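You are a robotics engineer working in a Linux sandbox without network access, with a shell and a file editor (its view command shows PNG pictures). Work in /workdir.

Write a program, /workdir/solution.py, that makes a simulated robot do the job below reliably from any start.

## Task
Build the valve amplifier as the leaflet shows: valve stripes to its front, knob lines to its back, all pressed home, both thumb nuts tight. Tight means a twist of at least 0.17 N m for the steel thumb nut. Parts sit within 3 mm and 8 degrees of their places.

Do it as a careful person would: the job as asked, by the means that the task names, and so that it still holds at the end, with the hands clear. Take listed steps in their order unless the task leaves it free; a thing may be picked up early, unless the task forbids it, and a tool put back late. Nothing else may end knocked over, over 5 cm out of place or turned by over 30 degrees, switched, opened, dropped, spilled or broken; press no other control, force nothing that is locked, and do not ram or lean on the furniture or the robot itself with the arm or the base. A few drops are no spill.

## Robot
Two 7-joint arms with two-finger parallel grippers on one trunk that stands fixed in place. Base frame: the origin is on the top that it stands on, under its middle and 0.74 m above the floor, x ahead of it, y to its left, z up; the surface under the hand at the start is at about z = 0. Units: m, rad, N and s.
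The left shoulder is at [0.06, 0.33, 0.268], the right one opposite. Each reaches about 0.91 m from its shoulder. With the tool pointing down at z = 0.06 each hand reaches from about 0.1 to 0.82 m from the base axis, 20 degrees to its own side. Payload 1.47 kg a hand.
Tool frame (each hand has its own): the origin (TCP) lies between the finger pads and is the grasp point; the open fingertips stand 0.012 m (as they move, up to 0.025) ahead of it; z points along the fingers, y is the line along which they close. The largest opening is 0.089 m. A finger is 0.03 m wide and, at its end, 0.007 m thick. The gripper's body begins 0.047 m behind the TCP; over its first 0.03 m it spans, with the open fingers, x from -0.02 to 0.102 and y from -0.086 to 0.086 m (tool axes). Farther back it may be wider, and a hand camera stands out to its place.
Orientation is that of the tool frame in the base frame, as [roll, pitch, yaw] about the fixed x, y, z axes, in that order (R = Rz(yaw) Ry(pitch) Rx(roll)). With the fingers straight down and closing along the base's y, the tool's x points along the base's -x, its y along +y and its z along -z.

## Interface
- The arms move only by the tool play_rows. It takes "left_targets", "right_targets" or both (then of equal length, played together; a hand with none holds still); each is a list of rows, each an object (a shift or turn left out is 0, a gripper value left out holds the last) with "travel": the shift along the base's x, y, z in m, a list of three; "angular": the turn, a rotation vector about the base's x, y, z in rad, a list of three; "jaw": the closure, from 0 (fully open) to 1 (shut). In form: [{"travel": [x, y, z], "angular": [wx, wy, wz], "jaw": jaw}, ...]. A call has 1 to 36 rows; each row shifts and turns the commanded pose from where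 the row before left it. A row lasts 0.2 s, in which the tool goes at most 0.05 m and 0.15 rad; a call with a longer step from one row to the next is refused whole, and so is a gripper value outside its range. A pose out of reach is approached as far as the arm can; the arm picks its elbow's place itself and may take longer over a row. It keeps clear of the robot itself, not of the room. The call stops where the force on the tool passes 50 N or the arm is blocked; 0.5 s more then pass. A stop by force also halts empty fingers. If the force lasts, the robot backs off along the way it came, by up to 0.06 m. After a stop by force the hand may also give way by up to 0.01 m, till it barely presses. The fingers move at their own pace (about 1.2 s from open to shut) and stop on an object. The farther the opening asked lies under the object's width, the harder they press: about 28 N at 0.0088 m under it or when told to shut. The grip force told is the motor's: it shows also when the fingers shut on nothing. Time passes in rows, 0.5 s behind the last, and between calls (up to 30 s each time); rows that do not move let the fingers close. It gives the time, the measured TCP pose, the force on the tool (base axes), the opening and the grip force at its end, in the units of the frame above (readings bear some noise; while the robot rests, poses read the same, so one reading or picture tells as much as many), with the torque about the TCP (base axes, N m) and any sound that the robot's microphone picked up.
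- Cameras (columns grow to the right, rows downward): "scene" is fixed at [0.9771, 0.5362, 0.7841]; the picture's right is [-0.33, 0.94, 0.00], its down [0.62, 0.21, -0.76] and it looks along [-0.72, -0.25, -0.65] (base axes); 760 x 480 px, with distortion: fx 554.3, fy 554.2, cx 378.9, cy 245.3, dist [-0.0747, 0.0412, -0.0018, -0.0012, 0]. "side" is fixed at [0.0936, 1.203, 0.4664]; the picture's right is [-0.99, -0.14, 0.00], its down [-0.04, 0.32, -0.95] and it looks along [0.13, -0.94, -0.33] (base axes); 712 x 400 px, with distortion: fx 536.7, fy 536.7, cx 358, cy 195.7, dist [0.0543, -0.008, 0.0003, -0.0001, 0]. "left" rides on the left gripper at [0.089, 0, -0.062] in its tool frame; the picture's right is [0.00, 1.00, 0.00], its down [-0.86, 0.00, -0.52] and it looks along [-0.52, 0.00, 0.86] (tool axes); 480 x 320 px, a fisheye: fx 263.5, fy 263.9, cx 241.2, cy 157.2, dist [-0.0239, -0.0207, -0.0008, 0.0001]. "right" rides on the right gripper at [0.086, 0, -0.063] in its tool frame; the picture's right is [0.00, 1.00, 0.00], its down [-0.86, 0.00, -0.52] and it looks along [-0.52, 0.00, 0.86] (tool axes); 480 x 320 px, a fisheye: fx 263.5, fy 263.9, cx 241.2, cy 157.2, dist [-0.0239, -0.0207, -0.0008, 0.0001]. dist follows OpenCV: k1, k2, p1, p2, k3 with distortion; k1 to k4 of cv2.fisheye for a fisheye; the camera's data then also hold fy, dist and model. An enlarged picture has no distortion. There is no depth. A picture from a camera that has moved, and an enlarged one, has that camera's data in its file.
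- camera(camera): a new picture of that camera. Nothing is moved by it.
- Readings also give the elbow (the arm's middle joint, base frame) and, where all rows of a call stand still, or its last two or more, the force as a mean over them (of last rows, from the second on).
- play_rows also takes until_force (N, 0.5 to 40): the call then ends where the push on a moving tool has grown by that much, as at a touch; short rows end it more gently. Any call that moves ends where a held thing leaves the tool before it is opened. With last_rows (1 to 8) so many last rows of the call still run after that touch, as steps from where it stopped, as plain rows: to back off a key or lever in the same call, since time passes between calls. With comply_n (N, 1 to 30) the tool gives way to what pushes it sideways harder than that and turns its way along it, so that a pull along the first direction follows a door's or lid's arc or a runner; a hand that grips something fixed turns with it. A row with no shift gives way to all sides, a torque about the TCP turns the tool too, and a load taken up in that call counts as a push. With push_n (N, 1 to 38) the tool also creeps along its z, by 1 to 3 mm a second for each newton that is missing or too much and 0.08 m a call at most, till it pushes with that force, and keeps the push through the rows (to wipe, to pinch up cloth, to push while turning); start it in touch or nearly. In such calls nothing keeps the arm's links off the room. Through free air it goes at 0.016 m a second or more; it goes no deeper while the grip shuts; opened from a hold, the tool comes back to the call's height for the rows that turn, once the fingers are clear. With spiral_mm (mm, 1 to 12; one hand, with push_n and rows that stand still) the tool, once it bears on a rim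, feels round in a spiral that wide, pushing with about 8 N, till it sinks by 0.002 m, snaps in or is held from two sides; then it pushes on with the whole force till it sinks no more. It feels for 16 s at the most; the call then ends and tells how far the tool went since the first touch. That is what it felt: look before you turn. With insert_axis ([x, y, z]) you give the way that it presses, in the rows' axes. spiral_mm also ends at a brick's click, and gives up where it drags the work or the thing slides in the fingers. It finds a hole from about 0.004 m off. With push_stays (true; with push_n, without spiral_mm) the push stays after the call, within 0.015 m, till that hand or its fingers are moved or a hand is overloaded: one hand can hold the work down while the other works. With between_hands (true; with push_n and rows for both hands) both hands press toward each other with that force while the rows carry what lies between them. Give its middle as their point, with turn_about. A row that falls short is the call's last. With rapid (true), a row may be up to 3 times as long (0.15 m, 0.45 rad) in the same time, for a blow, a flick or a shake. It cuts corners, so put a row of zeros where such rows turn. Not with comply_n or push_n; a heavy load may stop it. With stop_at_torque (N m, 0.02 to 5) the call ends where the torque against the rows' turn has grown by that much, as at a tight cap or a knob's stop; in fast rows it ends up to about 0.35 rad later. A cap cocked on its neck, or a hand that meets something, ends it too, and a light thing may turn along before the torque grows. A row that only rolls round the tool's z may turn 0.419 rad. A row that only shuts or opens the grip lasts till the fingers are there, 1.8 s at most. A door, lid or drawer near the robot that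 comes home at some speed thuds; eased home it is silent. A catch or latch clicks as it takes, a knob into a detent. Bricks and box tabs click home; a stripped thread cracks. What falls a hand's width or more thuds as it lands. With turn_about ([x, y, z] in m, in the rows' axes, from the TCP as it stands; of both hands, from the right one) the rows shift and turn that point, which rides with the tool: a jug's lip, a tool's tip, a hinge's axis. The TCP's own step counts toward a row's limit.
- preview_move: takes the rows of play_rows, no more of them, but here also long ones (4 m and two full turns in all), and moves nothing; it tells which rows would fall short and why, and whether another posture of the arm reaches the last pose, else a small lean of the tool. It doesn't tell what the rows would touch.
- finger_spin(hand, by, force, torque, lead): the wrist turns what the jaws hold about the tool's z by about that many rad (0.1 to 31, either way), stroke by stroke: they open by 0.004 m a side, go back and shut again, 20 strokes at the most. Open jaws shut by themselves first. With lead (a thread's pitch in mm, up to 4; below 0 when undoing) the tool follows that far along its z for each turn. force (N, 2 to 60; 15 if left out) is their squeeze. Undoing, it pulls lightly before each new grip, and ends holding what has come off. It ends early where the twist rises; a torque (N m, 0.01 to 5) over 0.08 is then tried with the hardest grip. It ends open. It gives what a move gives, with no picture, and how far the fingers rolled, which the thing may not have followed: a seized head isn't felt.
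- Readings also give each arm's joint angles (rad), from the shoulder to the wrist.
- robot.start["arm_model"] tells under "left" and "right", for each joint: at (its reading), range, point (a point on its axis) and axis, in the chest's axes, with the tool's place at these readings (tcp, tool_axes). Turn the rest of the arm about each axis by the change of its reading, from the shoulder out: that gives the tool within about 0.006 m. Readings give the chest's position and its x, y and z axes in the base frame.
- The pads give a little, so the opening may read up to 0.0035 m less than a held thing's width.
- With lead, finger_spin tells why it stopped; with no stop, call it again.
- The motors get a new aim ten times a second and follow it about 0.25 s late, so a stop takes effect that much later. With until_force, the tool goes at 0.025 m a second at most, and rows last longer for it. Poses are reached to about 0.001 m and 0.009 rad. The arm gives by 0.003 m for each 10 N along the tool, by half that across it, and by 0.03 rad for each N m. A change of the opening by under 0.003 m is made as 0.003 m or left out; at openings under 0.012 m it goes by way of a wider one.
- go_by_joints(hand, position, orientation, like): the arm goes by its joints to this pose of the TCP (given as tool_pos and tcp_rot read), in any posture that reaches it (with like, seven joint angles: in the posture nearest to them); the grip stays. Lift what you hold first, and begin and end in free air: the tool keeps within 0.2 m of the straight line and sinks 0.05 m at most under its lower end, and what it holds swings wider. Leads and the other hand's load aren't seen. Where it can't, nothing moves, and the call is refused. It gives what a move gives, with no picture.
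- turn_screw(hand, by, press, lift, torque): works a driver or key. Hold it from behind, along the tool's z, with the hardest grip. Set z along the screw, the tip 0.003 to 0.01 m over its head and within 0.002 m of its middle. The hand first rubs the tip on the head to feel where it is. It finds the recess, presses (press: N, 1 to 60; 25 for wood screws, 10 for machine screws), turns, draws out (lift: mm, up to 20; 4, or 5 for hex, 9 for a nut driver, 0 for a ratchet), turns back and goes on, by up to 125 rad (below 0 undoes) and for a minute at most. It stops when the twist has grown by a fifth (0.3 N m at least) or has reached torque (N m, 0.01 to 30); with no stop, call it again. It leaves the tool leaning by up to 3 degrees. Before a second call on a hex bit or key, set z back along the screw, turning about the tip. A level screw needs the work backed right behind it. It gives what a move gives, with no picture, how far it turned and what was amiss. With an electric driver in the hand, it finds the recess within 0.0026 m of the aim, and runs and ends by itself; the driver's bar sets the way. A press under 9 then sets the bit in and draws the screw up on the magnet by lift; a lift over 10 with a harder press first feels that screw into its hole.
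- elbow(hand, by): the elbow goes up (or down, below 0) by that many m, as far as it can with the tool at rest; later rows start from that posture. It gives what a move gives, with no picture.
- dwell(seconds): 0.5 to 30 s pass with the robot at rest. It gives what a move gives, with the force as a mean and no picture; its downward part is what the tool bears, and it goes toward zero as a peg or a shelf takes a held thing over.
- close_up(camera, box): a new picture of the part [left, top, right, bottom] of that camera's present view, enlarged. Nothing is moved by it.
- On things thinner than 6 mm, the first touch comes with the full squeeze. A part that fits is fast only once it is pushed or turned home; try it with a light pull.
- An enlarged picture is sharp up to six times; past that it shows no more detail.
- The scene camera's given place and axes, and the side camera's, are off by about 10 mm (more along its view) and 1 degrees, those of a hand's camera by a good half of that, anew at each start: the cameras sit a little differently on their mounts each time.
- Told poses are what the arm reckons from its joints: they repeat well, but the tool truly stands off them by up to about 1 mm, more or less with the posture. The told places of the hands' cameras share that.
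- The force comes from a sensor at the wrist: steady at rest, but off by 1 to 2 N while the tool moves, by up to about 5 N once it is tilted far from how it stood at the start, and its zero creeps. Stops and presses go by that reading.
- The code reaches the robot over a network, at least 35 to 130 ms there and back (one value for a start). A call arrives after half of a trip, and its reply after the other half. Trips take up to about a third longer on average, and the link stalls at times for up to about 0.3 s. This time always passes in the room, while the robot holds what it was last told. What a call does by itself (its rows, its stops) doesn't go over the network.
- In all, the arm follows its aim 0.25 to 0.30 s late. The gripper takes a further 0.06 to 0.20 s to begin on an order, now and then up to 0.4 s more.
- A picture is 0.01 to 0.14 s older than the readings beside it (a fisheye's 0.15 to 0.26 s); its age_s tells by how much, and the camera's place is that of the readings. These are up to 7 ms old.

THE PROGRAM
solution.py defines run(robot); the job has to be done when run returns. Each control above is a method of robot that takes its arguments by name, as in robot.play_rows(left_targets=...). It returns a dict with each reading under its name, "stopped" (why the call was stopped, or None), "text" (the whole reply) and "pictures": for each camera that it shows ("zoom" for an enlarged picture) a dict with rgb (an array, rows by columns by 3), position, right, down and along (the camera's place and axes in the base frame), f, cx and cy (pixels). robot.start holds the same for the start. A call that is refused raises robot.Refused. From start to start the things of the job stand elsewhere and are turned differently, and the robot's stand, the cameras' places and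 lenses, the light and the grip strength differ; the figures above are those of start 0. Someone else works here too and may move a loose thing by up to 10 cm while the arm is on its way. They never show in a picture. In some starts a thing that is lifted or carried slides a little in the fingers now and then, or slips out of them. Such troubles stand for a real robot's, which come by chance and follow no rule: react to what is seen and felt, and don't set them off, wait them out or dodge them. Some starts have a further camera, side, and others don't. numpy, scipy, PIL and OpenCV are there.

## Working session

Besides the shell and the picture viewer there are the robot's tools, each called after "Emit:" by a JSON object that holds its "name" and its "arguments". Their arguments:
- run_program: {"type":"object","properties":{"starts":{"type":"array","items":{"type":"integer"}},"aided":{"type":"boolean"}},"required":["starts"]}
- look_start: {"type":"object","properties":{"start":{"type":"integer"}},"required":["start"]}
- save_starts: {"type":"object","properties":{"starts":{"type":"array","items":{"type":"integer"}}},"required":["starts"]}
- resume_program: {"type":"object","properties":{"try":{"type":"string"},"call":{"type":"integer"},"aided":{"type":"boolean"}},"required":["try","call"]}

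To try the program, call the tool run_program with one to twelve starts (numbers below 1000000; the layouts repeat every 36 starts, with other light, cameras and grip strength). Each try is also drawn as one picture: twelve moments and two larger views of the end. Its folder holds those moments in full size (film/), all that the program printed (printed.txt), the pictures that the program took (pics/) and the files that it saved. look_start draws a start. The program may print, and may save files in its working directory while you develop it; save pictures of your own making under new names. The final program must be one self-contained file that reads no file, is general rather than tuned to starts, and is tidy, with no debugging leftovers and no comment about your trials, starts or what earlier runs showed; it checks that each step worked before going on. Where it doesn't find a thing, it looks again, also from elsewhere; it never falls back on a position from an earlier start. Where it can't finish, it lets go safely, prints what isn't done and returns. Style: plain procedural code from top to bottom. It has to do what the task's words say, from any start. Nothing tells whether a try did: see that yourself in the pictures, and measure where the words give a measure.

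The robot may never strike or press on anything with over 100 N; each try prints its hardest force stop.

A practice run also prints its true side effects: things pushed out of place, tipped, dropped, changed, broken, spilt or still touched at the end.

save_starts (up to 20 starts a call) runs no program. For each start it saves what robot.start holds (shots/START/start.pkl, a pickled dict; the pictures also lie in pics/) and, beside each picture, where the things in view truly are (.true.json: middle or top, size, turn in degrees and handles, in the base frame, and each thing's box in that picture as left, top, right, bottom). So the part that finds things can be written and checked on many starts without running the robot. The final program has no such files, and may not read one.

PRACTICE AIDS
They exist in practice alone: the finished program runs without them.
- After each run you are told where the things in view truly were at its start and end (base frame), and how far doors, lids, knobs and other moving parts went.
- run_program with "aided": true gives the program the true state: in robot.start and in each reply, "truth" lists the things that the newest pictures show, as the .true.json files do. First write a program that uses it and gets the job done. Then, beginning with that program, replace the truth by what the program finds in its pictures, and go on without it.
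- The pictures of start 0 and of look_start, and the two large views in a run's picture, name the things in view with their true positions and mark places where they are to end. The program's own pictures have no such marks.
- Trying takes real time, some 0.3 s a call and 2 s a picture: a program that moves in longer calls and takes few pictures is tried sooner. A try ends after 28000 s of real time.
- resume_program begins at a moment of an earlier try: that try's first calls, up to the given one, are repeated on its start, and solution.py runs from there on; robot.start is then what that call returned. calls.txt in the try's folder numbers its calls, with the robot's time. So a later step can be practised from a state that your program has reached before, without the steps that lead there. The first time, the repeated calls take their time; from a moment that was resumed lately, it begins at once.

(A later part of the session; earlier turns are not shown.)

```bash
cd /workdir && sed -n 1,330p src/e_work.py
```

```text
# ---------------------------------------------------------------- picking up

CLEAR_MARK = 0.42
DETOUR = 30.0  # the cost of putting a part down elsewhere first


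def extent(part):
    """The two ends of the part's axis."""
    return place_of(part, [[0, 0, 0], [0, 0, PARTS[part["kind"]]["height"]]])


def close_look(hand, part, margin):
    kind = part["kind"]
    return zoom(hand, extent(part), PARTS[kind]["radius"] + (0.04 if kind == "guard" else margin))


def forget(part):
    S.loose = [t for t in S.loose if t is not part]
    S.last_seen[part["kind"]] = middle(part)


def examine(hand, part):
    """Brings what is known of a loose part up to date from close by."""
    kind, upright = part["kind"], is_upright(part)
    view = screened(close_look(hand, part, 0.018), part)
    if kind != "guard" and not part.get("examined"):
        seen = recognise(view, dict(part, level=lowest(part)))
        if is_proven(seen):
            part.update(seen, examined=True)
        if (part["kind"], is_upright(part)) != (kind, upright):
            raise Setback(f"the {kind} is not what it seemed from afar")
    tilt = 0.02 if upright else 0.1
    seen = locate(view, [part], 0.014, [0.002, 0.002, 0.004, tilt, tilt, max(tilt, 0.03)])
    if seen["score"] < CONVINCING - 0.04 or kind != "guard" and not (seen["proof"] > 0.19 and looks_right(view, seen)):
        forget(part)
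        S.barren.append(part)
        raise Setback(f"the {kind} is not where it was")
    level = min((0.0, BOARD + 0.001 * (kind in VALVES), DECK), key=lambda z: abs(z - seen["p"][2]))
    if upright and abs(level - seen["p"][2]) < 0.004:
        ray = middle(seen) - view["at"]
        seen = shifted(seen, ray * (level - seen["p"][2]) / ray[2])
    if apart(middle(seen), middle(part)) > 0.005:
        seen.update(bumps=[], marked=False)
    part.update(seen, examined=True)
    return view


def change_side(hand, part, tried):
    """Hovers over a part with the camera on a side that has not been tried."""
    kind, cloud = part["kind"], obstacles(part)
    tried.append(attitude(hand)[0])

    def hover(psi):
        return hold_pose(part, psi, 0.0) + UP * hover_height(kind), psi, 0.0, PARTS[kind]["width"] + 0.02

    psi = min(np.radians(np.arange(0, 360, 10)),
              key=lambda psi: awkwardness(hand, cloud, *hover(psi)) - 4 * min(abs(wrap(psi - np.array(tried))).min(), 2.1))
    travel(hand, *hover(psi))


def find_mark(hand, part):
    """Examines a loose part and learns how it is turned, going round it if its mark does not show."""
    tried = []
    for _ in range(4):
        view = examine(hand, part)
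        marked, contrast = read_mark(view, part)
        if contrast > CLEAR_MARK:
            part.update(R=marked["R"], marked=True)
        if part.get("marked"):
            return
        change_side(hand, part, tried)
    forget(part)
    raise Setback(f"the mark on the {part['kind']} does not show")


def hold_pose(part, psi, lean):
    """The TCP's place for holding an upright part."""
    p = part["p"] + UP * (PARTS[part["kind"]]["grip"] - PAD) - PAD * orient(psi, lean)[:, 2]
    return np.r_[p[:2], max(p[2], 0.027)]


def hover_height(kind):
    return max(0.045, PARTS[kind]["height"] - PARTS[kind]["grip"] + 0.05)


def blindness(hand, part, p, psi, lean, width):
    """The share of a part that the chassis and the fingers hide from a hand at this pose."""
    R = orient(psi, lean)
    screens = [(S.chassis, BOXES["chassis"]), (dict(p=p, R=R), finger_boxes(width))]
    return hidden(dict(camera_at(hand, p, R), screens=screens), place_of(part, HULLS[part["kind"]][::7])).mean()


def hold_cost(hand, cloud, part, psi, lean, width):
    """How awkward it is to hold an upright part like this, and to keep it in view."""
    p = hold_pose(part, psi, lean)
    view = dict(camera_at(hand, p, orient(psi, lean)), screens=[(S.chassis, BOXES["chassis"])])
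    return (awkwardness(hand, cloud[apart(cloud, p) < 0.22], p, psi, lean, width) + rebuff(part, p, psi, lean, width)
            + 2 * hidden(view, middle(part)[None])[0])


def choose_grasp(part, seat):
    """The cost, the hand, its headings at the part and at the seat, and its lean."""
    kind = part["kind"]
    goal, cloud, width = seated(kind, seat), obstacles(part), PARTS[kind]["width"]
    angles = np.radians(np.arange(0, 360, 10))
    pick_psi, seat_psi = heading(part["R"][:, 0]) + angles, heading(goal["R"][:, 0]) + angles
    rules = np.zeros((36, 36))
    if kind in MARKED:
        rules += 1000 * (1 - np.eye(36))
    if kind in VALVES:
        rules += 3 * np.maximum(0, abs(wrap(angles + np.pi / 2)) - 0.8)
    if kind == "guard":
        rules += 1000 * (np.arange(36) % 18 + np.arange(36)[:, None] % 18)
    options = []
    for lean, hand in product((0.0, -0.12, -0.24, 0.2, 0.4), S.calibrated):
        leaning = abs(lean) * (2 if kind == "knob" and lean < 0 else 12)
        if options and min(options)[0] < 1.5 + leaning:
            continue
        at_part, at_seat = (np.array([hold_cost(hand, cloud, t, psi, lean, width + spare) for psi in psis])
                            for t, psis, spare in ((part, pick_psi, 0.016), (goal, seat_psi, 0.008)))
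        winding = abs(wrist_turn(hand, part["p"], pick_psi)[:, None] - wrist_turn(hand, goal["p"], seat_psi))
        if apart(S.aim[hand][0], part["p"]) < 0.03:
            at_part += 0.3 * abs(wrap(pick_psi - attitude(hand)[0]))
        cost = rules + at_part[:, None] + np.minimum(at_seat, DETOUR) + 0.15 * winding
        i, j = np.unravel_index(cost.argmin(), cost.shape)
        options.append((cost[i, j] + leaning + 0.5 * (hand in S.parked), hand, pick_psi[i], seat_psi[j], lean))
    return min(options)


def pick_upright(part, seat):
    """Hovers over a part until its place and its mark are certain, and takes it as the seat needs it."""
    kind = part["kind"]
    cost, hand, psi, seat_psi, lean = choose_grasp(part, seat)
    for _ in range(5):
        if cost >= 100:
            return pick_toppled(part)
        spot = hold_pose(part, psi, lean)
        travel(hand, spot + UP * hover_height(kind), psi, lean, PARTS[kind]["width"] + 0.02)
        find_mark(hand, part) if kind in MARKED else examine(hand, part)
        viewer = hand
        cost, hand, psi, seat_psi, lean = choose_grasp(part, seat)
        same_view = hand == viewer and (kind not in VALVES or abs(wrap(psi - attitude(hand)[0])) < 0.6)
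        if cost < 100 and same_view and apart(spot, hold_pose(part, psi, lean)) < 0.008:
            part["R"] = turn(UP * (psi - seat_psi + heading(S.chassis["R"][:, 0])))
            return take(hand, part, hold_pose(part, psi, lean), psi, lean, PARTS[kind]["width"])
    raise Setback(f"the {kind} does not keep its place")


def take(hand, part, p, psi, lean, width):
    """Goes down round a part, grips it and lifts it."""
    kind = part["kind"]
    spread = best_spread(obstacles(), p, psi, lean, width)
    travel(hand, p + UP * hover_height(kind), psi, lean, spread)
    unloaded = upward_force(hand)
    part["bumps"] = part.get("bumps", []) + [fingertips(p, psi, lean, spread)]
    if feel_along(hand, p - S.aim[hand][0], 5, 0.004) and tool(hand)[0][2] > p[2] + 0.008:
        raise Setback(f"something is in the way of the fingers at the {kind}")
    set_fingers(hand, 0.0)
    if abs(opening(hand) - width) > (0.003 if is_upright(part) else 0.008):
        set_fingers(hand, max(width, opening(hand)) + 0.012)
        raise Setback(f"the fingers missed the {kind}")
    forget(part)
    p, R = tool(hand)
    load = thing(kind, (part["p"] - p) @ R, R.T @ part["R"], width=opening(hand), psi=psi, lean=lean, setbacks=0)
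    S.held[hand] = shifted(load, middle(load) * [0, -1, 0])
    S.vacated.append(part)
    S.barren = []
    if kind in VALVES and is_upright(part) and part["p"][2] < 0.03:
        note_cup(part["p"])
    for lift in (0.009, 0.018):
        rise(hand, p[2] + lift, 0.005)
        if is_stuck(hand, unloaded) and not work_loose(hand, unloaded):
            feel_along(hand, p - S.aim[hand][0], 6)
            S.loose.append(let_go(hand))
            raise Setback(f"the {kind} does not come loose")


def note_cup(p):
    S.cups = [cup for cup in S.cups if apart(cup["p"], p) > 0.02] + [thing("cup", p, np.eye(3))]


def is_stuck(hand, unloaded):
    """Whether the hand bears clearly more than its load weighs."""
    return unloaded - upward_force(hand) > (3.5 if S.held[hand]["kind"] == "guard" else 2.0)


def work_loose(hand, unloaded):
    """Rocks a part that sticks in its holder about its foot; tells whether that has freed it."""
    pivot = (carried(hand)["p"] + 0.01 * UP - tool(hand)[0]).tolist()
    for axis in np.eye(3)[[1, 1, 0, 0, 1, 1, 0, 0]]:
        rows = [{"angular": (0.1 * way * axis).tolist()} for way in (1, 1, -1, -1, -1, -1, 1, 1) * 4]
        play(hand, rows + [{}] * 3, turn_about=pivot)
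        if not is_stuck(hand, unloaded):
            return True
    return False


def holds_load(hand):
    return S.held[hand] is not None and abs(opening(hand) - S.held[hand]["width"]) < 0.005


def inspect_load(hand, mark=True):
    """Sees how the part sits between the fingers now, unless a post hides it."""
    if not holds_load(hand):
        raise Setback("the part has left the fingers")
    p, R = tool(hand)
    kind = S.held[hand]["kind"]
    for _ in range(3):
        expected = carried(hand)
        view = close_look(hand, expected, 0.01)
        if hidden(dict(view, screens=[(S.chassis, BOXES["chassis"][-2:])]), extent(expected)).any():
            break
        swung = [shifted(expected, 0, R[:, 1] * tilt) for tilt in (-0.15, 0.15, -0.3, 0.3)]
        slide, tilt = {"guard": (0.002, 0.015)}.get(kind, (0.0002, 0.15 * PARTS[kind]["height"] + 0.003))
        seen = track(view, expected, [0.001 + slide, slide, 0.0002, 0.002, 0.002, tilt], 0.02, swung, R.T[[0, 2, 1]])
        if seen["score"] < 0.2:
            raise Setback(f"the {kind} does not show between the fingers")
        if kind in MARKED and mark:
            marked, contrast = read_mark(view, seen, 0.5)
            seen = marked if contrast > CLEAR_MARK else seen
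        S.held[hand].update(p=(seen["p"] - p) @ R, R=R.T @ seen["R"])
        if np.linalg.norm(middle(seen) - middle(expected)) < 0.005:
            break


def let_go(hand, spare=0.009):
    part = carried(hand)
    set_fingers(hand, S.held[hand]["width"] + spare)
    S.held[hand] = None
    S.last_seen[part["kind"]] = middle(part)
    return part


# ---------------------------------------------------------------- standing up what has toppled

LEANS = (-0.6, -0.48, -0.34, -0.15, 0.0, 0.2, 0.45, 0.8, 1.0, 1.1)


def righting_lean(load):
    """The lean at which the hand holds its load upright."""
    return np.arctan2(load["R"][0, 2], -load["R"][2, 2])


def resting_places(kind):
    """Where parts have been and nothing is now: cups for valves, its rails for the guard, level ground for others."""
    def suits(part):
        return part["kind"] == kind if kind == "guard" else part["kind"] in ON_LEVEL_GROUND or not is_upright(part)

    places = [np.r_[middle(part)[:2], lowest(part)] for part in S.vacated if suits(part) and lowest(part) < 0.03]
    places = [cup["p"] for cup in S.cups] if kind in VALVES else places
    return [p for p in places if not is_taken(thing(kind, p, np.eye(3)))]


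def pose_for(load, place, psi, lean):
    """The TCP's place when the load rests at a place, and the load as it then rests."""
    R = orient(psi, lean)
    part = thing(load["kind"], R @ load["p"], R @ load["R"])
    p = place - np.r_[(part["p"] if is_upright(part) else middle(part))[:2], lowest(part)]
    return p, shifted(part, p)


def release_pose(load, place, psi):
    """The TCP, lean, fall and cost for leaving the load at a place, as upright as the hand can."""
    kind = load["kind"]
    lean = np.clip(righting_lean(load), -0.6, 1.25 if PARTS[kind]["height"] > 0.03 else 1.1)
    p, part = pose_for(load, place, psi, lean)
    fall = max(0.0, 0.002 - (p[2] - place[2]) - underside(lean, load["width"]))
    tilt = np.arccos(min(part["R"][2, 2], 1.0))
    topples = tilt > (0.12 if kind in VALVES else 0.25 if kind == "shield" else 9) or kind in VALVES and fall > 0
    return p + fall * UP, lean, fall, (40 if kind in VALVES else 4) * tilt + 200 * fall + 100 * topples


def ways_to_release(hand, load, cloud, places):
    """Costs, places and headings for leaving the load upright, the best first."""
    kind, ways = load["kind"], []
    for place, psi in product(places, load["psi"] + np.radians(np.arange(0, 1 if kind == "guard" else 360, 20))):
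        p, lean, _, cost = release_pose(load, place, psi)
        if kind not in VALVES:
            cost += 300 * max(0, PARTS[kind]["radius"] + 0.008 - apart(cloud, place).min())
            cost += 20 * max(0, apart(place, S.chassis["p"]) - 0.35)
        if cost < 100:
            cost += tilted_awkwardness(hand, cloud, p, psi, lean, load["width"] + 0.014)
        if cost < 100:
            ways.append((cost, place, psi))
    return sorted(ways, key=lambda way: way[0])


def toppled_holds(part):
    """Poses of the hand round a toppled part, each with the part as the hand would then hold it."""
    kind = part["kind"]
    height, width, floor = PARTS[kind]["height"], PARTS[kind]["width"], max(lowest(part), 0.0)
    stations = (0.033, 0.043) if kind == "shield" else (height / 2,)
    if kind in VALVES:
        stations = np.arange(0.018, height - 0.012, 0.007)
    twists = np.arange(0, 2 * np.pi, np.pi if abs(part["R"][2, 2]) < 0.95 else np.pi / 4)
    grips = list(product([part], stations, twists, [width]))
    if kind == "shield":
        grips += product([shifted(part, 0, part["R"][:, 1] * np.pi)], stations, twists, [width])
        grips += product([part], [height / 2], twists + np.pi / 2, [height])
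    holds = []
    for (end, along, twist, width), lean, x in product(grips, LEANS, (-0.007, 0.0, 0.007) if height < 0.03 else (0.0,)):
        psi = heading(part["R"][:, 2]) + twist
        R, point = orient(psi, lean), place_of(end, UP * along)
        p = point - R @ [x, 0, 0.01]
        p[2] = max(p[2], floor + 0.002 - underside(lean, width))
        across, _, ahead = (point - p) @ R
        if abs(across) < 0.009 and ahead < 0.02:
            holds.append((p, lean, thing(kind, (end["p"] - p) @ R, R.T @ end["R"], width=width, psi=psi)))
    return holds


def ranked_holds(hands, part, cloud, limit):
    """Costs, hands and holds for a toppled part, the best first; the second cost leaves out standing it up."""
    ranked = []
    for hand, (p, lean, load) in product(hands, toppled_holds(part)):
        standing = min(release_pose(load, np.zeros(3), 0.0)[3], DETOUR)
        if standing < limit:
            pose = (p, load["psi"], lean, best_spread(cloud, p, load["psi"], lean, load["width"]))
            cost = tilted_awkwardness(hand, cloud, *pose) + min(rebuff(part, *pose), 60) + 0.5 * (hand in S.parked)
            cost += (standing == DETOUR) * 2 * abs(lean) + 40 * max(0, abs(middle(load)[0]) - 0.012)
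            if apart(S.aim[hand][0], p) < 0.04:
                cost += 0.3 * np.hypot(wrap(load["psi"] - attitude(hand)[0]), lean - attitude(hand)[1])
            if cost < 100:
                ranked.append((cost + standing, cost, hand, p, lean, load))
    return sorted(ranked, key=lambda hold: hold[0])


def choose_toppled_hold(part):
```

```bash
cd /workdir && sed -n 331,700p src/e_work.py
```

```text
    """The hand, its place and lean, and the load as it will be held."""
    kind, others = part["kind"], obstacles(part)
    places = resting_places(kind)
    if kind not in VALVES and lowest(part) < 0.03:
        places.append(np.r_[middle(part)[:2], lowest(part)])
    options = []
    for _, cost, hand, p, lean, load in ranked_holds(S.calibrated, part, obstacles(), 100)[:5]:
        ways = ways_to_release(hand, load, others, places)
        options.append((cost + (ways[0][0] if ways else DETOUR), hand, p, lean, load))
    if not options:
        forget(part)
        raise Setback(f"the hand cannot get round the {kind} as it lies")
    return min(options, key=lambda option: option[0])[1:]


def find_cups(view, part):
    """Notes the empty cups that stand beside a toppled part."""
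    height, across = PARTS[part["kind"]]["height"], unit(np.cross(UP, part["R"][:, 2]))
    for along, aside in product(np.arange(0, height + 0.015, 0.025), (-0.036, 0.036)):
        guess = thing("cup", (place_of(part, along * UP) + aside * across) * [1, 1, 0] + BOARD * UP, np.eye(3))
        cup = locate(view, [guess], 0.015, [0.002, 0.002, 0.0005, 0, 0, 0], 2)
        if cup["proof"] > CONVINCING:
            note_cup(cup["p"])


def size_up(hand, part, hover, psi, lean, width):
    """Learns how a toppled part lies from a picture between the fingers and one from the side."""
    travel(hand, hover, psi, lean, width)
    views = [examine(hand, part)]
    if part["kind"] in VALVES:
        find_cups(screened(zoom(hand, extent(part), 0.05)), part)
    cloud = obstacles()
    asides = [(hover + orient(psi) @ [0, y, -up], psi, lean, 0.0) for up in (0.0, 0.04) for y in (-0.055, 0.055)]
    cost, aside = min(((tilted_awkwardness(hand, cloud, *pose) + 10 * blindness(hand, part, *pose) + pose[0][2], pose)
                       for pose in asides), key=lambda option: option[0])
    if cost < 20 and succeeds(travel, hand, *aside):
        views.append(screened(close_look(hand, part, 0.018), part))
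    part.update(triangulated(views, part))


def pick_toppled(part):
    """Takes a toppled part, if it can with the hand leaning so that the opposite lean stands it up."""
    hand, p, lean, load = choose_toppled_hold(part)
    for _ in range(4):
        size_up(hand, part, p + UP * hover_height(part["kind"]), load["psi"], lean, load["width"] + 0.02)
        viewer, spot = hand, p
        hand, p, lean, load = choose_toppled_hold(part)
        if hand == viewer and apart(p, spot) < 0.03 and abs(wrap(load["psi"] - attitude(hand)[0])) < 0.3:
            part.update(p=p + orient(load["psi"], lean) @ load["p"], R=orient(load["psi"], lean) @ load["R"])
            return take(hand, part, p, load["psi"], lean, load["width"])
    raise Setback(f"the {part['kind']} does not lie still")


def lay_down(hand):
    """Lays a load that cannot be stood up as it is held where the hand gets round it better."""
    load, cloud = S.held[hand], obstacles()
    lean, ways = load["lean"], []
    for place, psi in product(resting_places("shield"), np.radians(np.arange(0, 360, 30))):
        p, part = pose_for(load, place, psi, lean)
        if clearance(cloud, p, psi, lean, load["width"] + 0.016, load) > 0.006:
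            ways.append((tilted_awkwardness(hand, cloud, p, psi, lean, load["width"] + 0.016), p, psi, part))
    options = []
    for cost, p, psi, part in sorted(ways, key=lambda way: way[0])[:30]:
        holds = ranked_holds(S.calibrated, part, cloud, DETOUR)
        options.append((cost + (holds[0][0] if holds else DETOUR), p, psi))
        if options[-1][0] < 1:
            break
    cost, p, psi = min(options, key=lambda option: option[0], default=(100, None, None))
    if cost >= 100:
        raise Setback(f"there is no place to put the {load['kind']} down")
    travel(hand, p + 0.03 * UP, psi, lean)
    feel_along(hand, -0.038 * UP, 3)
    if not holds_load(hand):
        raise Setback("the part has left the fingers")
    S.loose.append(let_go(hand, 0.016))
    rise(hand, p[2] + 0.06, 0.012)


def put_down(hand):
    """Leaves the load standing on a free place, to be taken again from above."""
    kind = S.held[hand]["kind"]
    for _, place, psi in ways_to_release(hand, S.held[hand], obstacles(), resting_places(kind))[:4]:
        p, lean, _, _ = release_pose(S.held[hand], place, psi)
        if succeeds(travel, hand, p + 0.04 * UP - 0.035 * compass(psi) * (kind in VALVES), psi, lean):
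            break
    else:
        return lay_down(hand)
    if kind in VALVES:
        cup = thing("cup", place, np.eye(3))
        view = zoom(hand, place + 0.012 * UP, 0.03)
        view["screens"].append((carried(hand), BOXES[kind]))
        cup = locate(screened(view), [cup], 0.012, [0.002, 0.002, 0.0005, 0, 0, 0])
        place = np.r_[cup["p"][:2], place[2]] if cup["score"] > CONVINCING else place
    inspect_load(hand, False)
    p, lean, fall, cost = release_pose(S.held[hand], place, psi)
    if cost >= 100:
        raise Setback(f"the {kind} has swung in the fingers")
    move(hand, [(p + 0.04 * UP, psi, lean), (p + 0.018 * UP, psi, lean)], 0.015)
    feel_along(hand, -UP * (0.018 if fall else 0.024), 3, 0.0015)
    if kind in VALVES and not sinks_to(hand, place[2]):
        raise Setback(f"the {kind} does not go into the cup")
    part = let_go(hand, 0.016)
    S.loose.append(thing(kind, np.r_[part["p"][:2], place[2]], turn(UP * heading(part["R"][:, 0]))))
    rise(hand, p[2] + 0.06, 0.012)


# ---------------------------------------------------------------- fitting

def carry_pose(hand, seat, lift=0.0):
    """The pose that holds the load upright over its seat, and turned as the leaflet shows it."""
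    load = S.held[hand]
    lean = righting_lean(load)
    psi = heading(S.chassis["R"][:, 0]) - heading(orient(0.0, lean) @ load["R"][:, 0])
    return place_of(S.chassis, seat) + lift * UP - orient(psi, lean) @ load["p"], psi, lean


def can_be_fitted(hand, seat):
    """Whether the load can go onto its seat the way it is held."""
    kind = S.held[hand]["kind"]
    p, psi, lean = carry_pose(hand, seat)
    return (not is_tilted(lean) and is_upright(S.vacated[-1]) and S.held[hand]["setbacks"] < 3
            and awkwardness(hand, obstacles(), p, psi, lean, PARTS[kind]["width"] + 0.004) < 20)


def recheck_chassis(hand, spot):
    """The chassis as a picture of the part of it round a spot shows it."""
    view = screened(zoom(hand, spot, 0.055))
    if S.held[hand]:
        view["screens"].append((carried(hand), BOXES[S.held[hand]["kind"]]))
    seen = track(view, S.chassis, [0.0005, 0.0005, 0, 0, 0, 0.002], 0.006)
    return seen if seen["score"] > CONVINCING else None


def refind_chassis():
    view = look_at(place_of(S.chassis, [[-0.16, 0, DECK], [0.16, 0, DECK]]), 0.08)
    guesses = [shifted(S.chassis, 0, UP * yaw) for yaw in np.arange(-0.5, 0.51, 0.05)]
    spread = [0.003, 0.003, 0, 0, 0, 0.02]
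    seen = best_of([track(screened(view), S.chassis, spread, 0.02), locate(view, guesses, 0.1, spread, 8)])
    if seen["score"] < CONVINCING - 0.04:
        raise Setback("the chassis does not show")
    S.chassis = seen


def aim_at_stud(hand, seat):
    stud = thing("stud", place_of(S.chassis, [*seat[:2], GUARD_TOP]), np.eye(3))
    view = zoom(hand, stud["p"] + 0.006 * UP, 0.015)
    view["screens"].append((carried(hand), BOXES["nut"]))
    seen = locate(view, [stud], 0.004, [0.002, 0.002, 0, 0, 0, 0])
    if seen["score"] > CONVINCING:
        S.chassis = shifted(S.chassis, seen["p"] - stud["p"])


def is_down(hand, level):
    """Whether the load's foot is at this level rather than on the rim over it."""
    return abs(carried(hand)["p"][2] - level) < 0.4 * min(PARTS[S.held[hand]["kind"]]["entry"], 0.013)


def sinks_to(hand, level):
    """Eases the load from a rim down to a level, feeling for the hole if need be."""
    for _ in range(3):
        height = carried(hand)["p"][2] - level
        if height > 0.002:
            feel_along(hand, -UP * (height + 0.006), 9, max(0.001, height / 20))
        if is_down(hand, level) or height < 0 or not holds_load(hand):
            break
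        play(hand, [{}] * 8, push_n=8, spiral_mm=4, insert_axis=[0, 0, -1])
    return is_down(hand, level) and holds_load(hand)


def lower_onto(hand, seat):
    """Brings the load over its seat, lines it up by sight and lowers it by touch."""
    kind = S.held[hand]["kind"]
    entry = PARTS[kind]["entry"]
    for _ in range(4):
        hover = carry_pose(hand, seat, entry + 0.02)
        travel(hand, *hover)
        inspect_load(hand)
        if not can_be_fitted(hand, seat):
            raise Setback("the part has shifted too far in the fingers")
        chassis = recheck_chassis(hand, place_of(S.chassis, seat) + UP * entry)
        if chassis is None:
            refind_chassis()
            continue
        S.chassis = chassis if kind != "guard" else S.chassis
        if kind == "nut":
            aim_at_stud(hand, seat)
        if np.linalg.norm(carry_pose(hand, seat, entry + 0.02)[0] - hover[0]) < 0.005:
            break
    else:
        raise Setback("the part cannot be lined up with its seat")
    move(hand, [carry_pose(hand, seat, entry + 0.004)], 0.008)
    touched = feel_along(hand, -UP * (entry + 0.012), 3, 0.0015)
    if not is_down(hand, seat[2]):
        inspect_load(hand)
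    beside = apart(carried(hand)["p"], place_of(S.chassis, seat)) > 0.003
    if beside or not touched or not sinks_to(hand, seat[2]):
        raise Setback("the part does not go down onto its seat")


def straighten(hand, seat):
    """Centres the entered part and turns its mark right."""
    for _ in range(3):
        inspect_load(hand)
        p, psi, lean = carry_pose(hand, seat)
        here, skew = S.aim[hand][0], abs(wrap(psi - attitude(hand)[0]))
        if skew > 0.03 or apart(p, here) > 0.001:
            move(hand, [(np.r_[p[:2], here[2]], psi, lean)], 0.004)
        if skew < 0.06:
            return


def press_home(hand, seat):
    """Pushes until the part is heard to snap in."""
    kind = S.held[hand]["kind"]
    for force in (25, 30, 35):
        if S.snapped:
            return
        if kind in MARKED:
            straighten(hand, seat)
        play(hand, [{}] * 8, push_n=force, insert_axis=[0, 0, -1])
        if not S.snapped:
            regrip(hand, seat)
    if not S.snapped:
        raise Setback("the part does not snap in")


def regrip(hand, seat):
    """Lets the entered part right itself, and takes hold of it squarely again."""
    load, (psi, lean) = S.held[hand], attitude(hand)
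    part = let_go(hand, 0.008)
    part = thing(part["kind"], np.r_[place_of(S.chassis, seat)[:2], part["p"][2]], turn(UP * heading(part["R"][:, 0])))
    move(hand, [(hold_pose(part, psi, lean), psi, lean)], 0.004)
    set_fingers(hand, 0.0)
    p, R = tool(hand)
    S.held[hand] = dict(load, p=(part["p"] - p) @ R, R=R.T @ part["R"])


def tighten(hand, seat):
    """Spins the nut down until the wrist feels the twist, and sees that it has come down."""
    let_go(hand)
    centre, home = place_of(S.chassis, seat), (*seat[:2], GUARD_TOP + 0.0005)
    for spins in range(7):
        move(hand, [(np.r_[centre[:2], 0.196], attitude(hand)[0], 0.0)], 0.008)
        reply = act("finger_spin", hand=hand, by=31, force=15, torque=0.25, lead=1.0)
        S.aim[hand] = tool(hand)
        if reply["stopped"] or spins > 2:
            nut = inspect_seat(hand, "nut", home)
            if nut["score"] < CONVINCING:
                raise Setback("the nut is not on its stud")
            if "torque" in (reply["stopped"] or "") and nut["p"][2] < home[2] + 0.004:
                return
    S.loose.append(nut)
    raise Setback("the nut does not come tight")


def inspect_seat(hand, kind, seat):
    """The part as it shows on its seat once the hand is off it."""
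    rise(hand, seat[2] + PARTS[kind]["height"] + 0.05, 0.02)
    rest(hand)
    if kind in SNAPPING:
        S.chassis = recheck_chassis(hand, place_of(S.chassis, seat)) or S.chassis
    goal = seated(kind, seat)
    view = screened(close_look(hand, goal, 0.02), S.chassis)
    seen = track(view, goal, [0.001, 0.001, 0.002, 0.02, 0.02, 0.01], 0.006)
    marked, contrast = read_mark(view, seen, 0.6) if kind in MARKED else (seen, 0.0)
    return dict(marked, marked=True) if contrast > CLEAR_MARK else seen


def check_mark(hand, kind, seat):
    """Looks whether the line or stripe of a part that is home points the right way."""
    tried = []
    for _ in range(3):
        seen = inspect_seat(hand, kind, seat)
        if seen.get("marked"):
            if abs(wrap(heading(seen["R"][:, 0]) - heading(S.chassis["R"][:, 0]))) > np.radians(8):
                S.faults.append(f"the mark on a {kind} is askew")
            return
        change_side(hand, seated(kind, seat), tried)
    print(f"The mark on the {kind} does not show.")


def fit_load(hand, seat):
    """Puts the load in its place, makes it fast and checks the result."""
    kind = S.held[hand]["kind"]
    S.snapped = False
    try:
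        lower_onto(hand, seat)
        if kind in SNAPPING:
            press_home(hand, seat)
    except Setback:
        if not (S.snapped and kind in SNAPPING):
            raise
    if kind == "nut":
        return tighten(hand, seat)
    if S.held[hand]:
        let_go(hand)
    if kind in MARKED:
        return succeeds(check_mark, hand, kind, seat)
    seen = inspect_seat(hand, kind, seat)
    if kind in SNAPPING:
        return
    if seen["score"] < CONVINCING:
        raise Setback(f"the {kind} does not show on its seat")
    ends = [[-0.145, 0, 0], [0.145, 0, 0]] if kind == "guard" else [[0, 0, 0]]
    if abs(place_of(seen, ends)[:, 2] - seat[2]).max() > 0.005:
        S.loose.append(seen)
        raise Setback(f"the {kind} is not down on its seat")


# ---------------------------------------------------------------- the job

def next_part(kind):
    """The part of this kind to use next; one that stands comes first."""
    if missing(kind):
        search_for(kind)
    parts = [t for t in S.loose if t["kind"] == kind]
    if not parts:
        raise Setback(f"no {kind} is to be found")
    return min(parts, key=lambda t: apart(t["p"], S.chassis["p"]) + (not is_upright(t)))


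def recover():
    """After a setback: notes what the hands still hold and lifts them clear."""
    for hand in HANDS:
        S.aim[hand] = tool(hand)
        if S.held[hand] and not holds_load(hand):
            let_go(hand)
        elif S.held[hand]:
            S.held[hand]["setbacks"] += 1
        if hand not in S.parked:
            rise(hand, S.aim[hand][0][2] + 0.02, 0.005)
            rise(hand, 0.25)


def carry_out(name, kind, seat):
    for _ in range(16):
        try:
            hand = next((h for h in HANDS if S.held[h]), None)
            if hand is None:
                part = next_part(kind)
                pick_upright(part, seat) if is_upright(part) else pick_toppled(part)
            elif can_be_fitted(hand, seat):
                return fit_load(hand, seat)
            else:
                put_down(hand) if S.held[hand]["setbacks"] < 6 else lay_down(hand)
        except Setback as setback:
            print(f"{name}: {setback}")
            recover()
    raise Setback(f"the {name} would not go on")


def run(robot):
    begin(robot)
    try:
        survey()
        for step in STEPS:
            carry_out(*step)
            S.fitted.append(step)
    except Setback as setback:
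        print("Stopped:", setback)
    for hand in HANDS:
        for leave in (put_down, lay_down):
            if S.held[hand]:
                succeeds(leave, hand)
    for hand in HANDS:
        succeeds(park, hand)
    undone = S.faults + [name for name, _, _ in STEPS[len(S.fitted):]]
    print("Not done: " + ", ".join(undone) if undone else "The amplifier is built.")
```

```bash
cd /workdir && cat p.sh; echo; grep -v '^\[[0-9]*s c[0-9]*\]  \.' runs/025_start235/log.txt | cut -c1-200 | sed -n '30,130p'
```

```text
p () 
{ 
    awk -v a=$2 -v b=$3 '{match($2,/c[0-9]+/); n=substr($2,RSTART+1,RLENGTH-1)+0; if(n>=a&&n<=b) print}' runs/$1/log.txt | sed 's/the commanded pose.*//; s/stopped in row [0-9]* (left hand)://' | cut -c1-${4:-230};
    echo
}

[214s c116] RECOGNISE knob  0.68 [0.221, -0.029, 0.019] -> knob sc 0.65/0.58 at [0.2206, -0.0296, 0.0182] yaw -92 tilt 0 ERR [0.6, 0.4, 0.2] yaw -32.4 truetilt 0
[214s c116] EXAMINE knob sc 0.66/0.60 at [0.2204, -0.0296, 0.018] yaw -92 tilt 0 ERR [0.4, 0.4, -0.0] yaw -32.4 truetilt 0
[214s c116]   mark 1.40 yaw -60.0
[214s c116]   grasp 3.2138 left [40.0, 8.0] -0.12
[229s c123]   mark 0.72 yaw -92.7
[229s c123] LOAD knob sc 0.00/0.00 at [0.2129, 0.3299, 0.0973] yaw -93 tilt 0 ERR [-0.1, -0.1, -0.7] yaw 0.3 truetilt 0 in tool [1.1374, -0.1602, 31.1579]
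[229s c124] CHASSIS chassis sc 0.76/0.16 at [0.2725, 0.2224, -0.0] yaw -92 tilt 0 ERR [0.5, 0.4, -0.0] yaw -0.4 truetilt 0
[234s c127]   mark 0.78 yaw -92.1
[234s c127] LOAD knob sc 0.00/0.00 at [0.2141, 0.33, 0.0646] yaw -92 tilt 0 ERR [-0.9, 0.0, -0.4] yaw -0.1 truetilt 0 in tool [0.8187, 0.005, 31.4975]
[241s c133] CHASSIS chassis sc 0.74/0.14 at [0.2724, 0.2225, -0.0] yaw -92 tilt 0 ERR [0.4, 0.5, -0.0] yaw -0.4 truetilt 0
[241s c134]   mark 1.30 yaw -93.5
[241s c134] SEAT knob sc 0.74/0.65 at [0.215, 0.3301, 0.064] yaw -93 tilt 1 ERR [-0.0, 0.1, -0.0] yaw -0.5 truetilt 0 MISS [-0.1, 0.0, -0.0] skew -1.1
[241s c134] DONE GAIN knob snap
[241s c134]   grasp 1.809 left [198.0, 208.0] 0.0
[249s c136] RECOGNISE cap  0.51 [0.299, -0.088, 0.014] -> cap sc 0.64/0.59 at [0.3011, -0.0893, 0.0169] yaw -92 tilt 0 ERR [1.1, 0.7, -1.1] yaw -2.4 truetilt 0
[249s c136] EXAMINE cap sc 0.63/0.57 at [0.3003, -0.0896, 0.018] yaw -92 tilt 1 ERR [0.3, 0.4, -0.0] yaw -2.4 truetilt 0
[249s c136]   grasp 1.8092 left [198.0, 208.0] 0.0
[268s c147] PRINT lamp cap: DROPPED
[281s c158] RECOGNISE cap  1.75 [0.347, -0.082, 0.014] -> cap sc 0.47/0.43 at [0.3462, -0.0793, 0.0128] yaw -92 tilt 0 ERR [1.2, 2.7, -5.2] yaw -32.4 truetilt 0
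[281s c158]   grasp 1.8166 left [-72.0, -72.0] 0.0
[285s c160] RECOGNISE cap  0.47 [0.346, -0.079, 0.013] -> cap sc 0.56/0.49 at [0.3451, -0.0809, 0.0165] yaw -92 tilt 0 ERR [0.1, 1.1, -1.5] yaw -32.4 truetilt 0
[285s c160] EXAMINE cap sc 0.56/0.48 at [0.3455, -0.0818, 0.018] yaw -92 tilt 0 ERR [0.5, 0.2, -0.0] yaw -32.4 truetilt 0
[285s c160]   grasp 1.8172 left [-72.0, -72.0] 0.0
[298s c167] LOAD cap sc 0.00/0.00 at [0.2063, 0.1479, 0.0932] yaw -92 tilt 0 ERR [-0.7, -0.1, 0.2] yaw -32.4 truetilt 0 in tool [-0.4484, 0.2779, 26.3586]
[298s c168] CHASSIS chassis sc 0.80/0.27 at [0.2725, 0.2222, -0.0] yaw -92 tilt 0 ERR [0.5, 0.2, -0.0] yaw -0.4 truetilt 0
[309s c175] CHASSIS chassis sc 0.70/0.19 at [0.2727, 0.2224, -0.0] yaw -92 tilt 0 ERR [0.7, 0.4, -0.0] yaw -0.5 truetilt 0
[309s c176] SEAT cap sc 0.65/0.58 at [0.2073, 0.1473, 0.0643] yaw -92 tilt 1 ERR [0.3, 0.3, 0.3] yaw -33.5 truetilt 0 MISS [-0.2, -0.0, 0.3] skew 0.0
[309s c176] DONE lamp cap snap
[309s c176]   grasp 3.9867 left [-72.0, -72.0] -0.12
[314s c178] RECOGNISE knob  0.70 [0.235, -0.106, 0.019] -> knob sc 0.65/0.58 at [0.2345, -0.1052, 0.0161] yaw -92 tilt 0 ERR [-0.5, 1.8, -1.9] yaw -147.5 truetilt 0
[314s c178] EXAMINE knob sc 0.65/0.60 at [0.235, -0.1067, 0.018] yaw -92 tilt 0 ERR [0.0, 0.3, -0.0] yaw -147.5 truetilt 0
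[314s c178]   mark 0.78 yaw 55.3
[314s c178]   grasp 4.7942 left [85.0, -62.0] -0.12
[342s c189] PRINT TONE knob: DROPPED
[350s c199] RECOGNISE knob T 2.46 [0.246, -0.092, 0.014] -> knob sc 0.73/0.64 at [0.2448, -0.0913, 0.013] yaw 180 tilt 176 ERR [-1.2, 0.7, -5.0] yaw 117.7 truetilt 180
[350s c199]   HOLD left [0.2768, 0.2153, 0.0804] psi -80 lean -0.34 w 0.021 mid [0.003, -0.0, 0.019] stand 7.8
[363s c202] RECOGNISE knob T 0.41 [0.276, 0.219, 0.062] -> knob sc 0.38/0.30 at [0.2758, 0.2197, 0.0587] yaw 179 tilt 170 ERR [60.8, -110.3, -5.3] yaw -87.6 truetilt 0
[363s c202] EXAMINE knob sc 0.38/0.23 at [0.2724, 0.2151, 0.0624] yaw 180 tilt 173 ERR [57.4, -114.9, -1.6] yaw -87.3 truetilt 0
[368s c206]   HOLD right [0.2646, 0.215, 0.0772] psi 393 lean 0.80 w 0.021 mid [-0.008, -0.0, 0.018] stand 7.8
[379s c212] PRINT TONE knob: the right arm finds no way there
[379s c212]   HOLD right [0.2646, 0.215, 0.0772] psi 393 lean 0.80 w 0.021 mid [-0.008, -0.0, 0.018] stand 7.8
[379s c215] PRINT TONE knob: the right arm finds no way there
[379s c215]   HOLD right [0.2646, 0.215, 0.0772] psi 393 lean 0.80 w 0.021 mid [-0.008, -0.0, 0.018] stand 7.8
[379s c218] PRINT TONE knob: the right arm finds no way there
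[379s c218]   HOLD right [0.2646, 0.215, 0.0772] psi 393 lean 0.80 w 0.021 mid [-0.008, -0.0, 0.018] stand 7.8
[379s c221] PRINT TONE knob: the right arm finds no way there
[379s c221]   HOLD right [0.2646, 0.215, 0.0772] psi 393 lean 0.80 w 0.021 mid [-0.008, -0.0, 0.018] stand 7.8
[379s c224] PRINT TONE knob: the right arm finds no way there
[379s c224]   HOLD right [0.2646, 0.215, 0.0772] psi 393 lean 0.80 w 0.021 mid [-0.008, -0.0, 0.018] stand 7.8
[379s c227] PRINT TONE knob: the right arm finds no way there
[379s c227]   HOLD right [0.2646, 0.215, 0.0772] psi 393 lean 0.80 w 0.021 mid [-0.008, -0.0, 0.018] stand 7.8
[379s c230] PRINT TONE knob: the right arm finds no way there
[379s c230]   HOLD right [0.2646, 0.215, 0.0772] psi 393 lean 0.80 w 0.021 mid [-0.008, -0.0, 0.018] stand 7.8
[379s c233] PRINT TONE knob: the right arm finds no way there
[379s c233]   HOLD right [0.2646, 0.215, 0.0772] psi 393 lean 0.80 w 0.021 mid [-0.008, -0.0, 0.018] stand 7.8
[379s c236] PRINT TONE knob: the right arm finds no way there
[379s c236]   HOLD right [0.2646, 0.215, 0.0772] psi 393 lean 0.80 w 0.021 mid [-0.008, -0.0, 0.018] stand 7.8
[379s c239] PRINT TONE knob: the right arm finds no way there
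[379s c239]   HOLD right [0.2646, 0.215, 0.0772] psi 393 lean 0.80 w 0.021 mid [-0.008, -0.0, 0.018] stand 7.8
[379s c242] PRINT TONE knob: the right arm finds no way there
[379s c242]   HOLD right [0.2646, 0.215, 0.0772] psi 393 lean 0.80 w 0.021 mid [-0.008, -0.0, 0.018] stand 7.8
[379s c245] PRINT TONE knob: the right arm finds no way there
[379s c245]   HOLD right [0.2646, 0.215, 0.0772] psi 393 lean 0.80 w 0.021 mid [-0.008, -0.0, 0.018] stand 7.8
[379s c248] PRINT TONE knob: the right arm finds no way there
[379s c248]   HOLD right [0.2646, 0.215, 0.0772] psi 393 lean 0.80 w 0.021 mid [-0.008, -0.0, 0.018] stand 7.8
[379s c251] PRINT TONE knob: the right arm finds no way there
[379s c251] FAILED knob
[379s c251]   grasp 0.5124 left [8.0, 58.0] 0.0
[457s c254] RECOGNISE nut  0.68 [0.42, -0.03, 0.017] -> nut sc 0.58/0.46 at [0.42, -0.0295, 0.0171] yaw -92 tilt 0 ERR [0.0, 0.5, -0.9] yaw -2.5 truetilt 0
[457s c254] EXAMINE nut sc 0.60/0.46 at [0.4204, -0.0293, 0.0175] yaw -92 tilt 2 ERR [0.4, 0.7, -0.5] yaw -2.5 truetilt 0
[457s c254]   grasp 0.0123 left [8.0, 58.0] 0.0
[476s c265] PRINT left thumb nut: DROPPED
[493s c276] RECOGNISE nut  2.06 [0.246, -0.092, 0.016] -> knob sc 0.72/0.62 at [0.2429, -0.0904, 0.0126] yaw 180 tilt 177 ERR [-2.1, 1.6, -5.4] yaw 117.9 truetilt 180
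[493s c277] RECOGNISE nut  1.75 [0.281, 0.007, 0.013] -> nut sc 0.40/0.18 at [0.2819, 0.0033, 0.0203] yaw -61 tilt 37 ERR [-161.1, 11.3, -0.7] yaw -116.2 truetilt 93
[498s c279] RECOGNISE nut T 0.95 [0.273, 0.173, 0.068] -> nut sc 0.38/0.32 at [0.2736, 0.1739, 0.0667] yaw -58 tilt 56 ERR [-169.4, 181.9, 45.7] yaw -112.9 truetilt 93
[498s c279]   grasp 0.0033 left [248.0, -52.0] 0.0
[503s c281] RECOGNISE nut  0.49 [0.436, -0.102, 0.016] -> nut sc 0.63/0.53 at [0.4361, -0.1025, 0.0176] yaw -92 tilt 0 ERR [0.1, 0.5, -0.4] yaw -90.5 truetilt 0
[503s c281] EXAMINE nut sc 0.64/0.52 at [0.4361, -0.1025, 0.0175] yaw -92 tilt 1 ERR [0.1, 0.5, -0.5] yaw -90.5 truetilt 0
[503s c281]   grasp 0.004 left [248.0, -52.0] 0.0
[528s c289] LOAD nut sc 0.00/0.00 at [0.2797, 0.3658, 0.1984] yaw -93 tilt 1 ERR [-0.3, 0.8, -0.6] yaw -142.6 truetilt 0 in tool [0.4426, -0.2964, 27.7547]
[528s c290] CHASSIS chassis sc 0.63/0.11 at [0.2728, 0.2228, -0.0] yaw -92 tilt 0 ERR [0.8, 0.8, -0.0] yaw -0.5 truetilt 0
[532s c294] LOAD nut sc 0.00/0.00 at [0.2805, 0.366, 0.177] yaw -93 tilt 1 ERR [-0.5, -0.0, -1.0] yaw -142.6 truetilt 0 in tool [0.9623, -0.0832, 27.6902]
[544s c300] SEAT nut sc 0.62/0.53 at [0.2786, 0.3668, 0.1733] yaw -92 tilt 1 ERR [0.6, -0.2, 1.3] yaw -142.5 truetilt 0 MISS [-0.6, -1.1, 0.8] skew -0.0
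[544s c300] DONE left thumb nut 
[544s c300]   grasp 6.536 left [128.0, 128.0] 0.2
[552s c302] RECOGNISE short  0.66 [0.215, 0.455, 0.047] -> short sc 0.63/0.55 at [0.2152, 0.4548, 0.0472] yaw -92 tilt 0 ERR [0.2, -0.2, 0.2] yaw -27.5 truetilt 0
[552s c302] EXAMINE short sc 0.64/0.55 at [0.2153, 0.4547, 0.047] yaw -92 tilt 0 ERR [0.3, -0.3, -0.0] yaw -27.5 truetilt 0
[552s c302]   mark 1.30 yaw -65.1
[552s c302]   grasp 5.1885 left [155.0, 128.0] 0.2
[575s c313] PRINT first short valve: DROPPED
[583s c323] RECOGNISE short T 1.40 [0.265, 0.404, 0.022] -> short sc 0.58/0.53 at [0.2638, 0.4031, 0.0222] yaw 159 tilt 98 ERR [-0.2, -0.9, -1.8] yaw -92.7 truetilt 98
[583s c323]   grasp 6.4588 left [108.0, 108.0] 0.2
[594s c325] RECOGNISE short  0.55 [0.282, 0.562, 0.047] -> short sc 0.59/0.50 at [0.283, 0.562, 0.0481] yaw -92 tilt 0 ERR [0.0, 0.0, 0.1] yaw -160.5 truetilt 0
[594s c325] EXAMINE short sc 0.60/0.53 at [0.2833, 0.5616, 0.047] yaw -92 tilt 1 ERR [0.3, -0.4, -1.0] yaw -160.5 truetilt 0
[594s c325]   mark 0.11 yaw -135.4
[602s c327] EXAMINE short sc 0.54/0.46 at [0.2828, 0.5634, 0.047] yaw -92 tilt 1 ERR [-0.2, 1.4, -1.0] yaw -160.5 truetilt 0
[602s c327]   mark 0.77 yaw 67.5
[602s c327]   grasp 5.2851 left [397.0, 238.0] -0.24
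[610s c331] EXAMINE short sc 0.54/0.45 at [0.2821, 0.5618, 0.047] yaw 67 tilt 0 ERR [-0.9, -0.2, -1.0] yaw -0.6 truetilt 0
[610s c331]   mark 0.66 yaw 67.3
[610s c331]   grasp 4.3943 left [397.0, 238.0] -0.24
```

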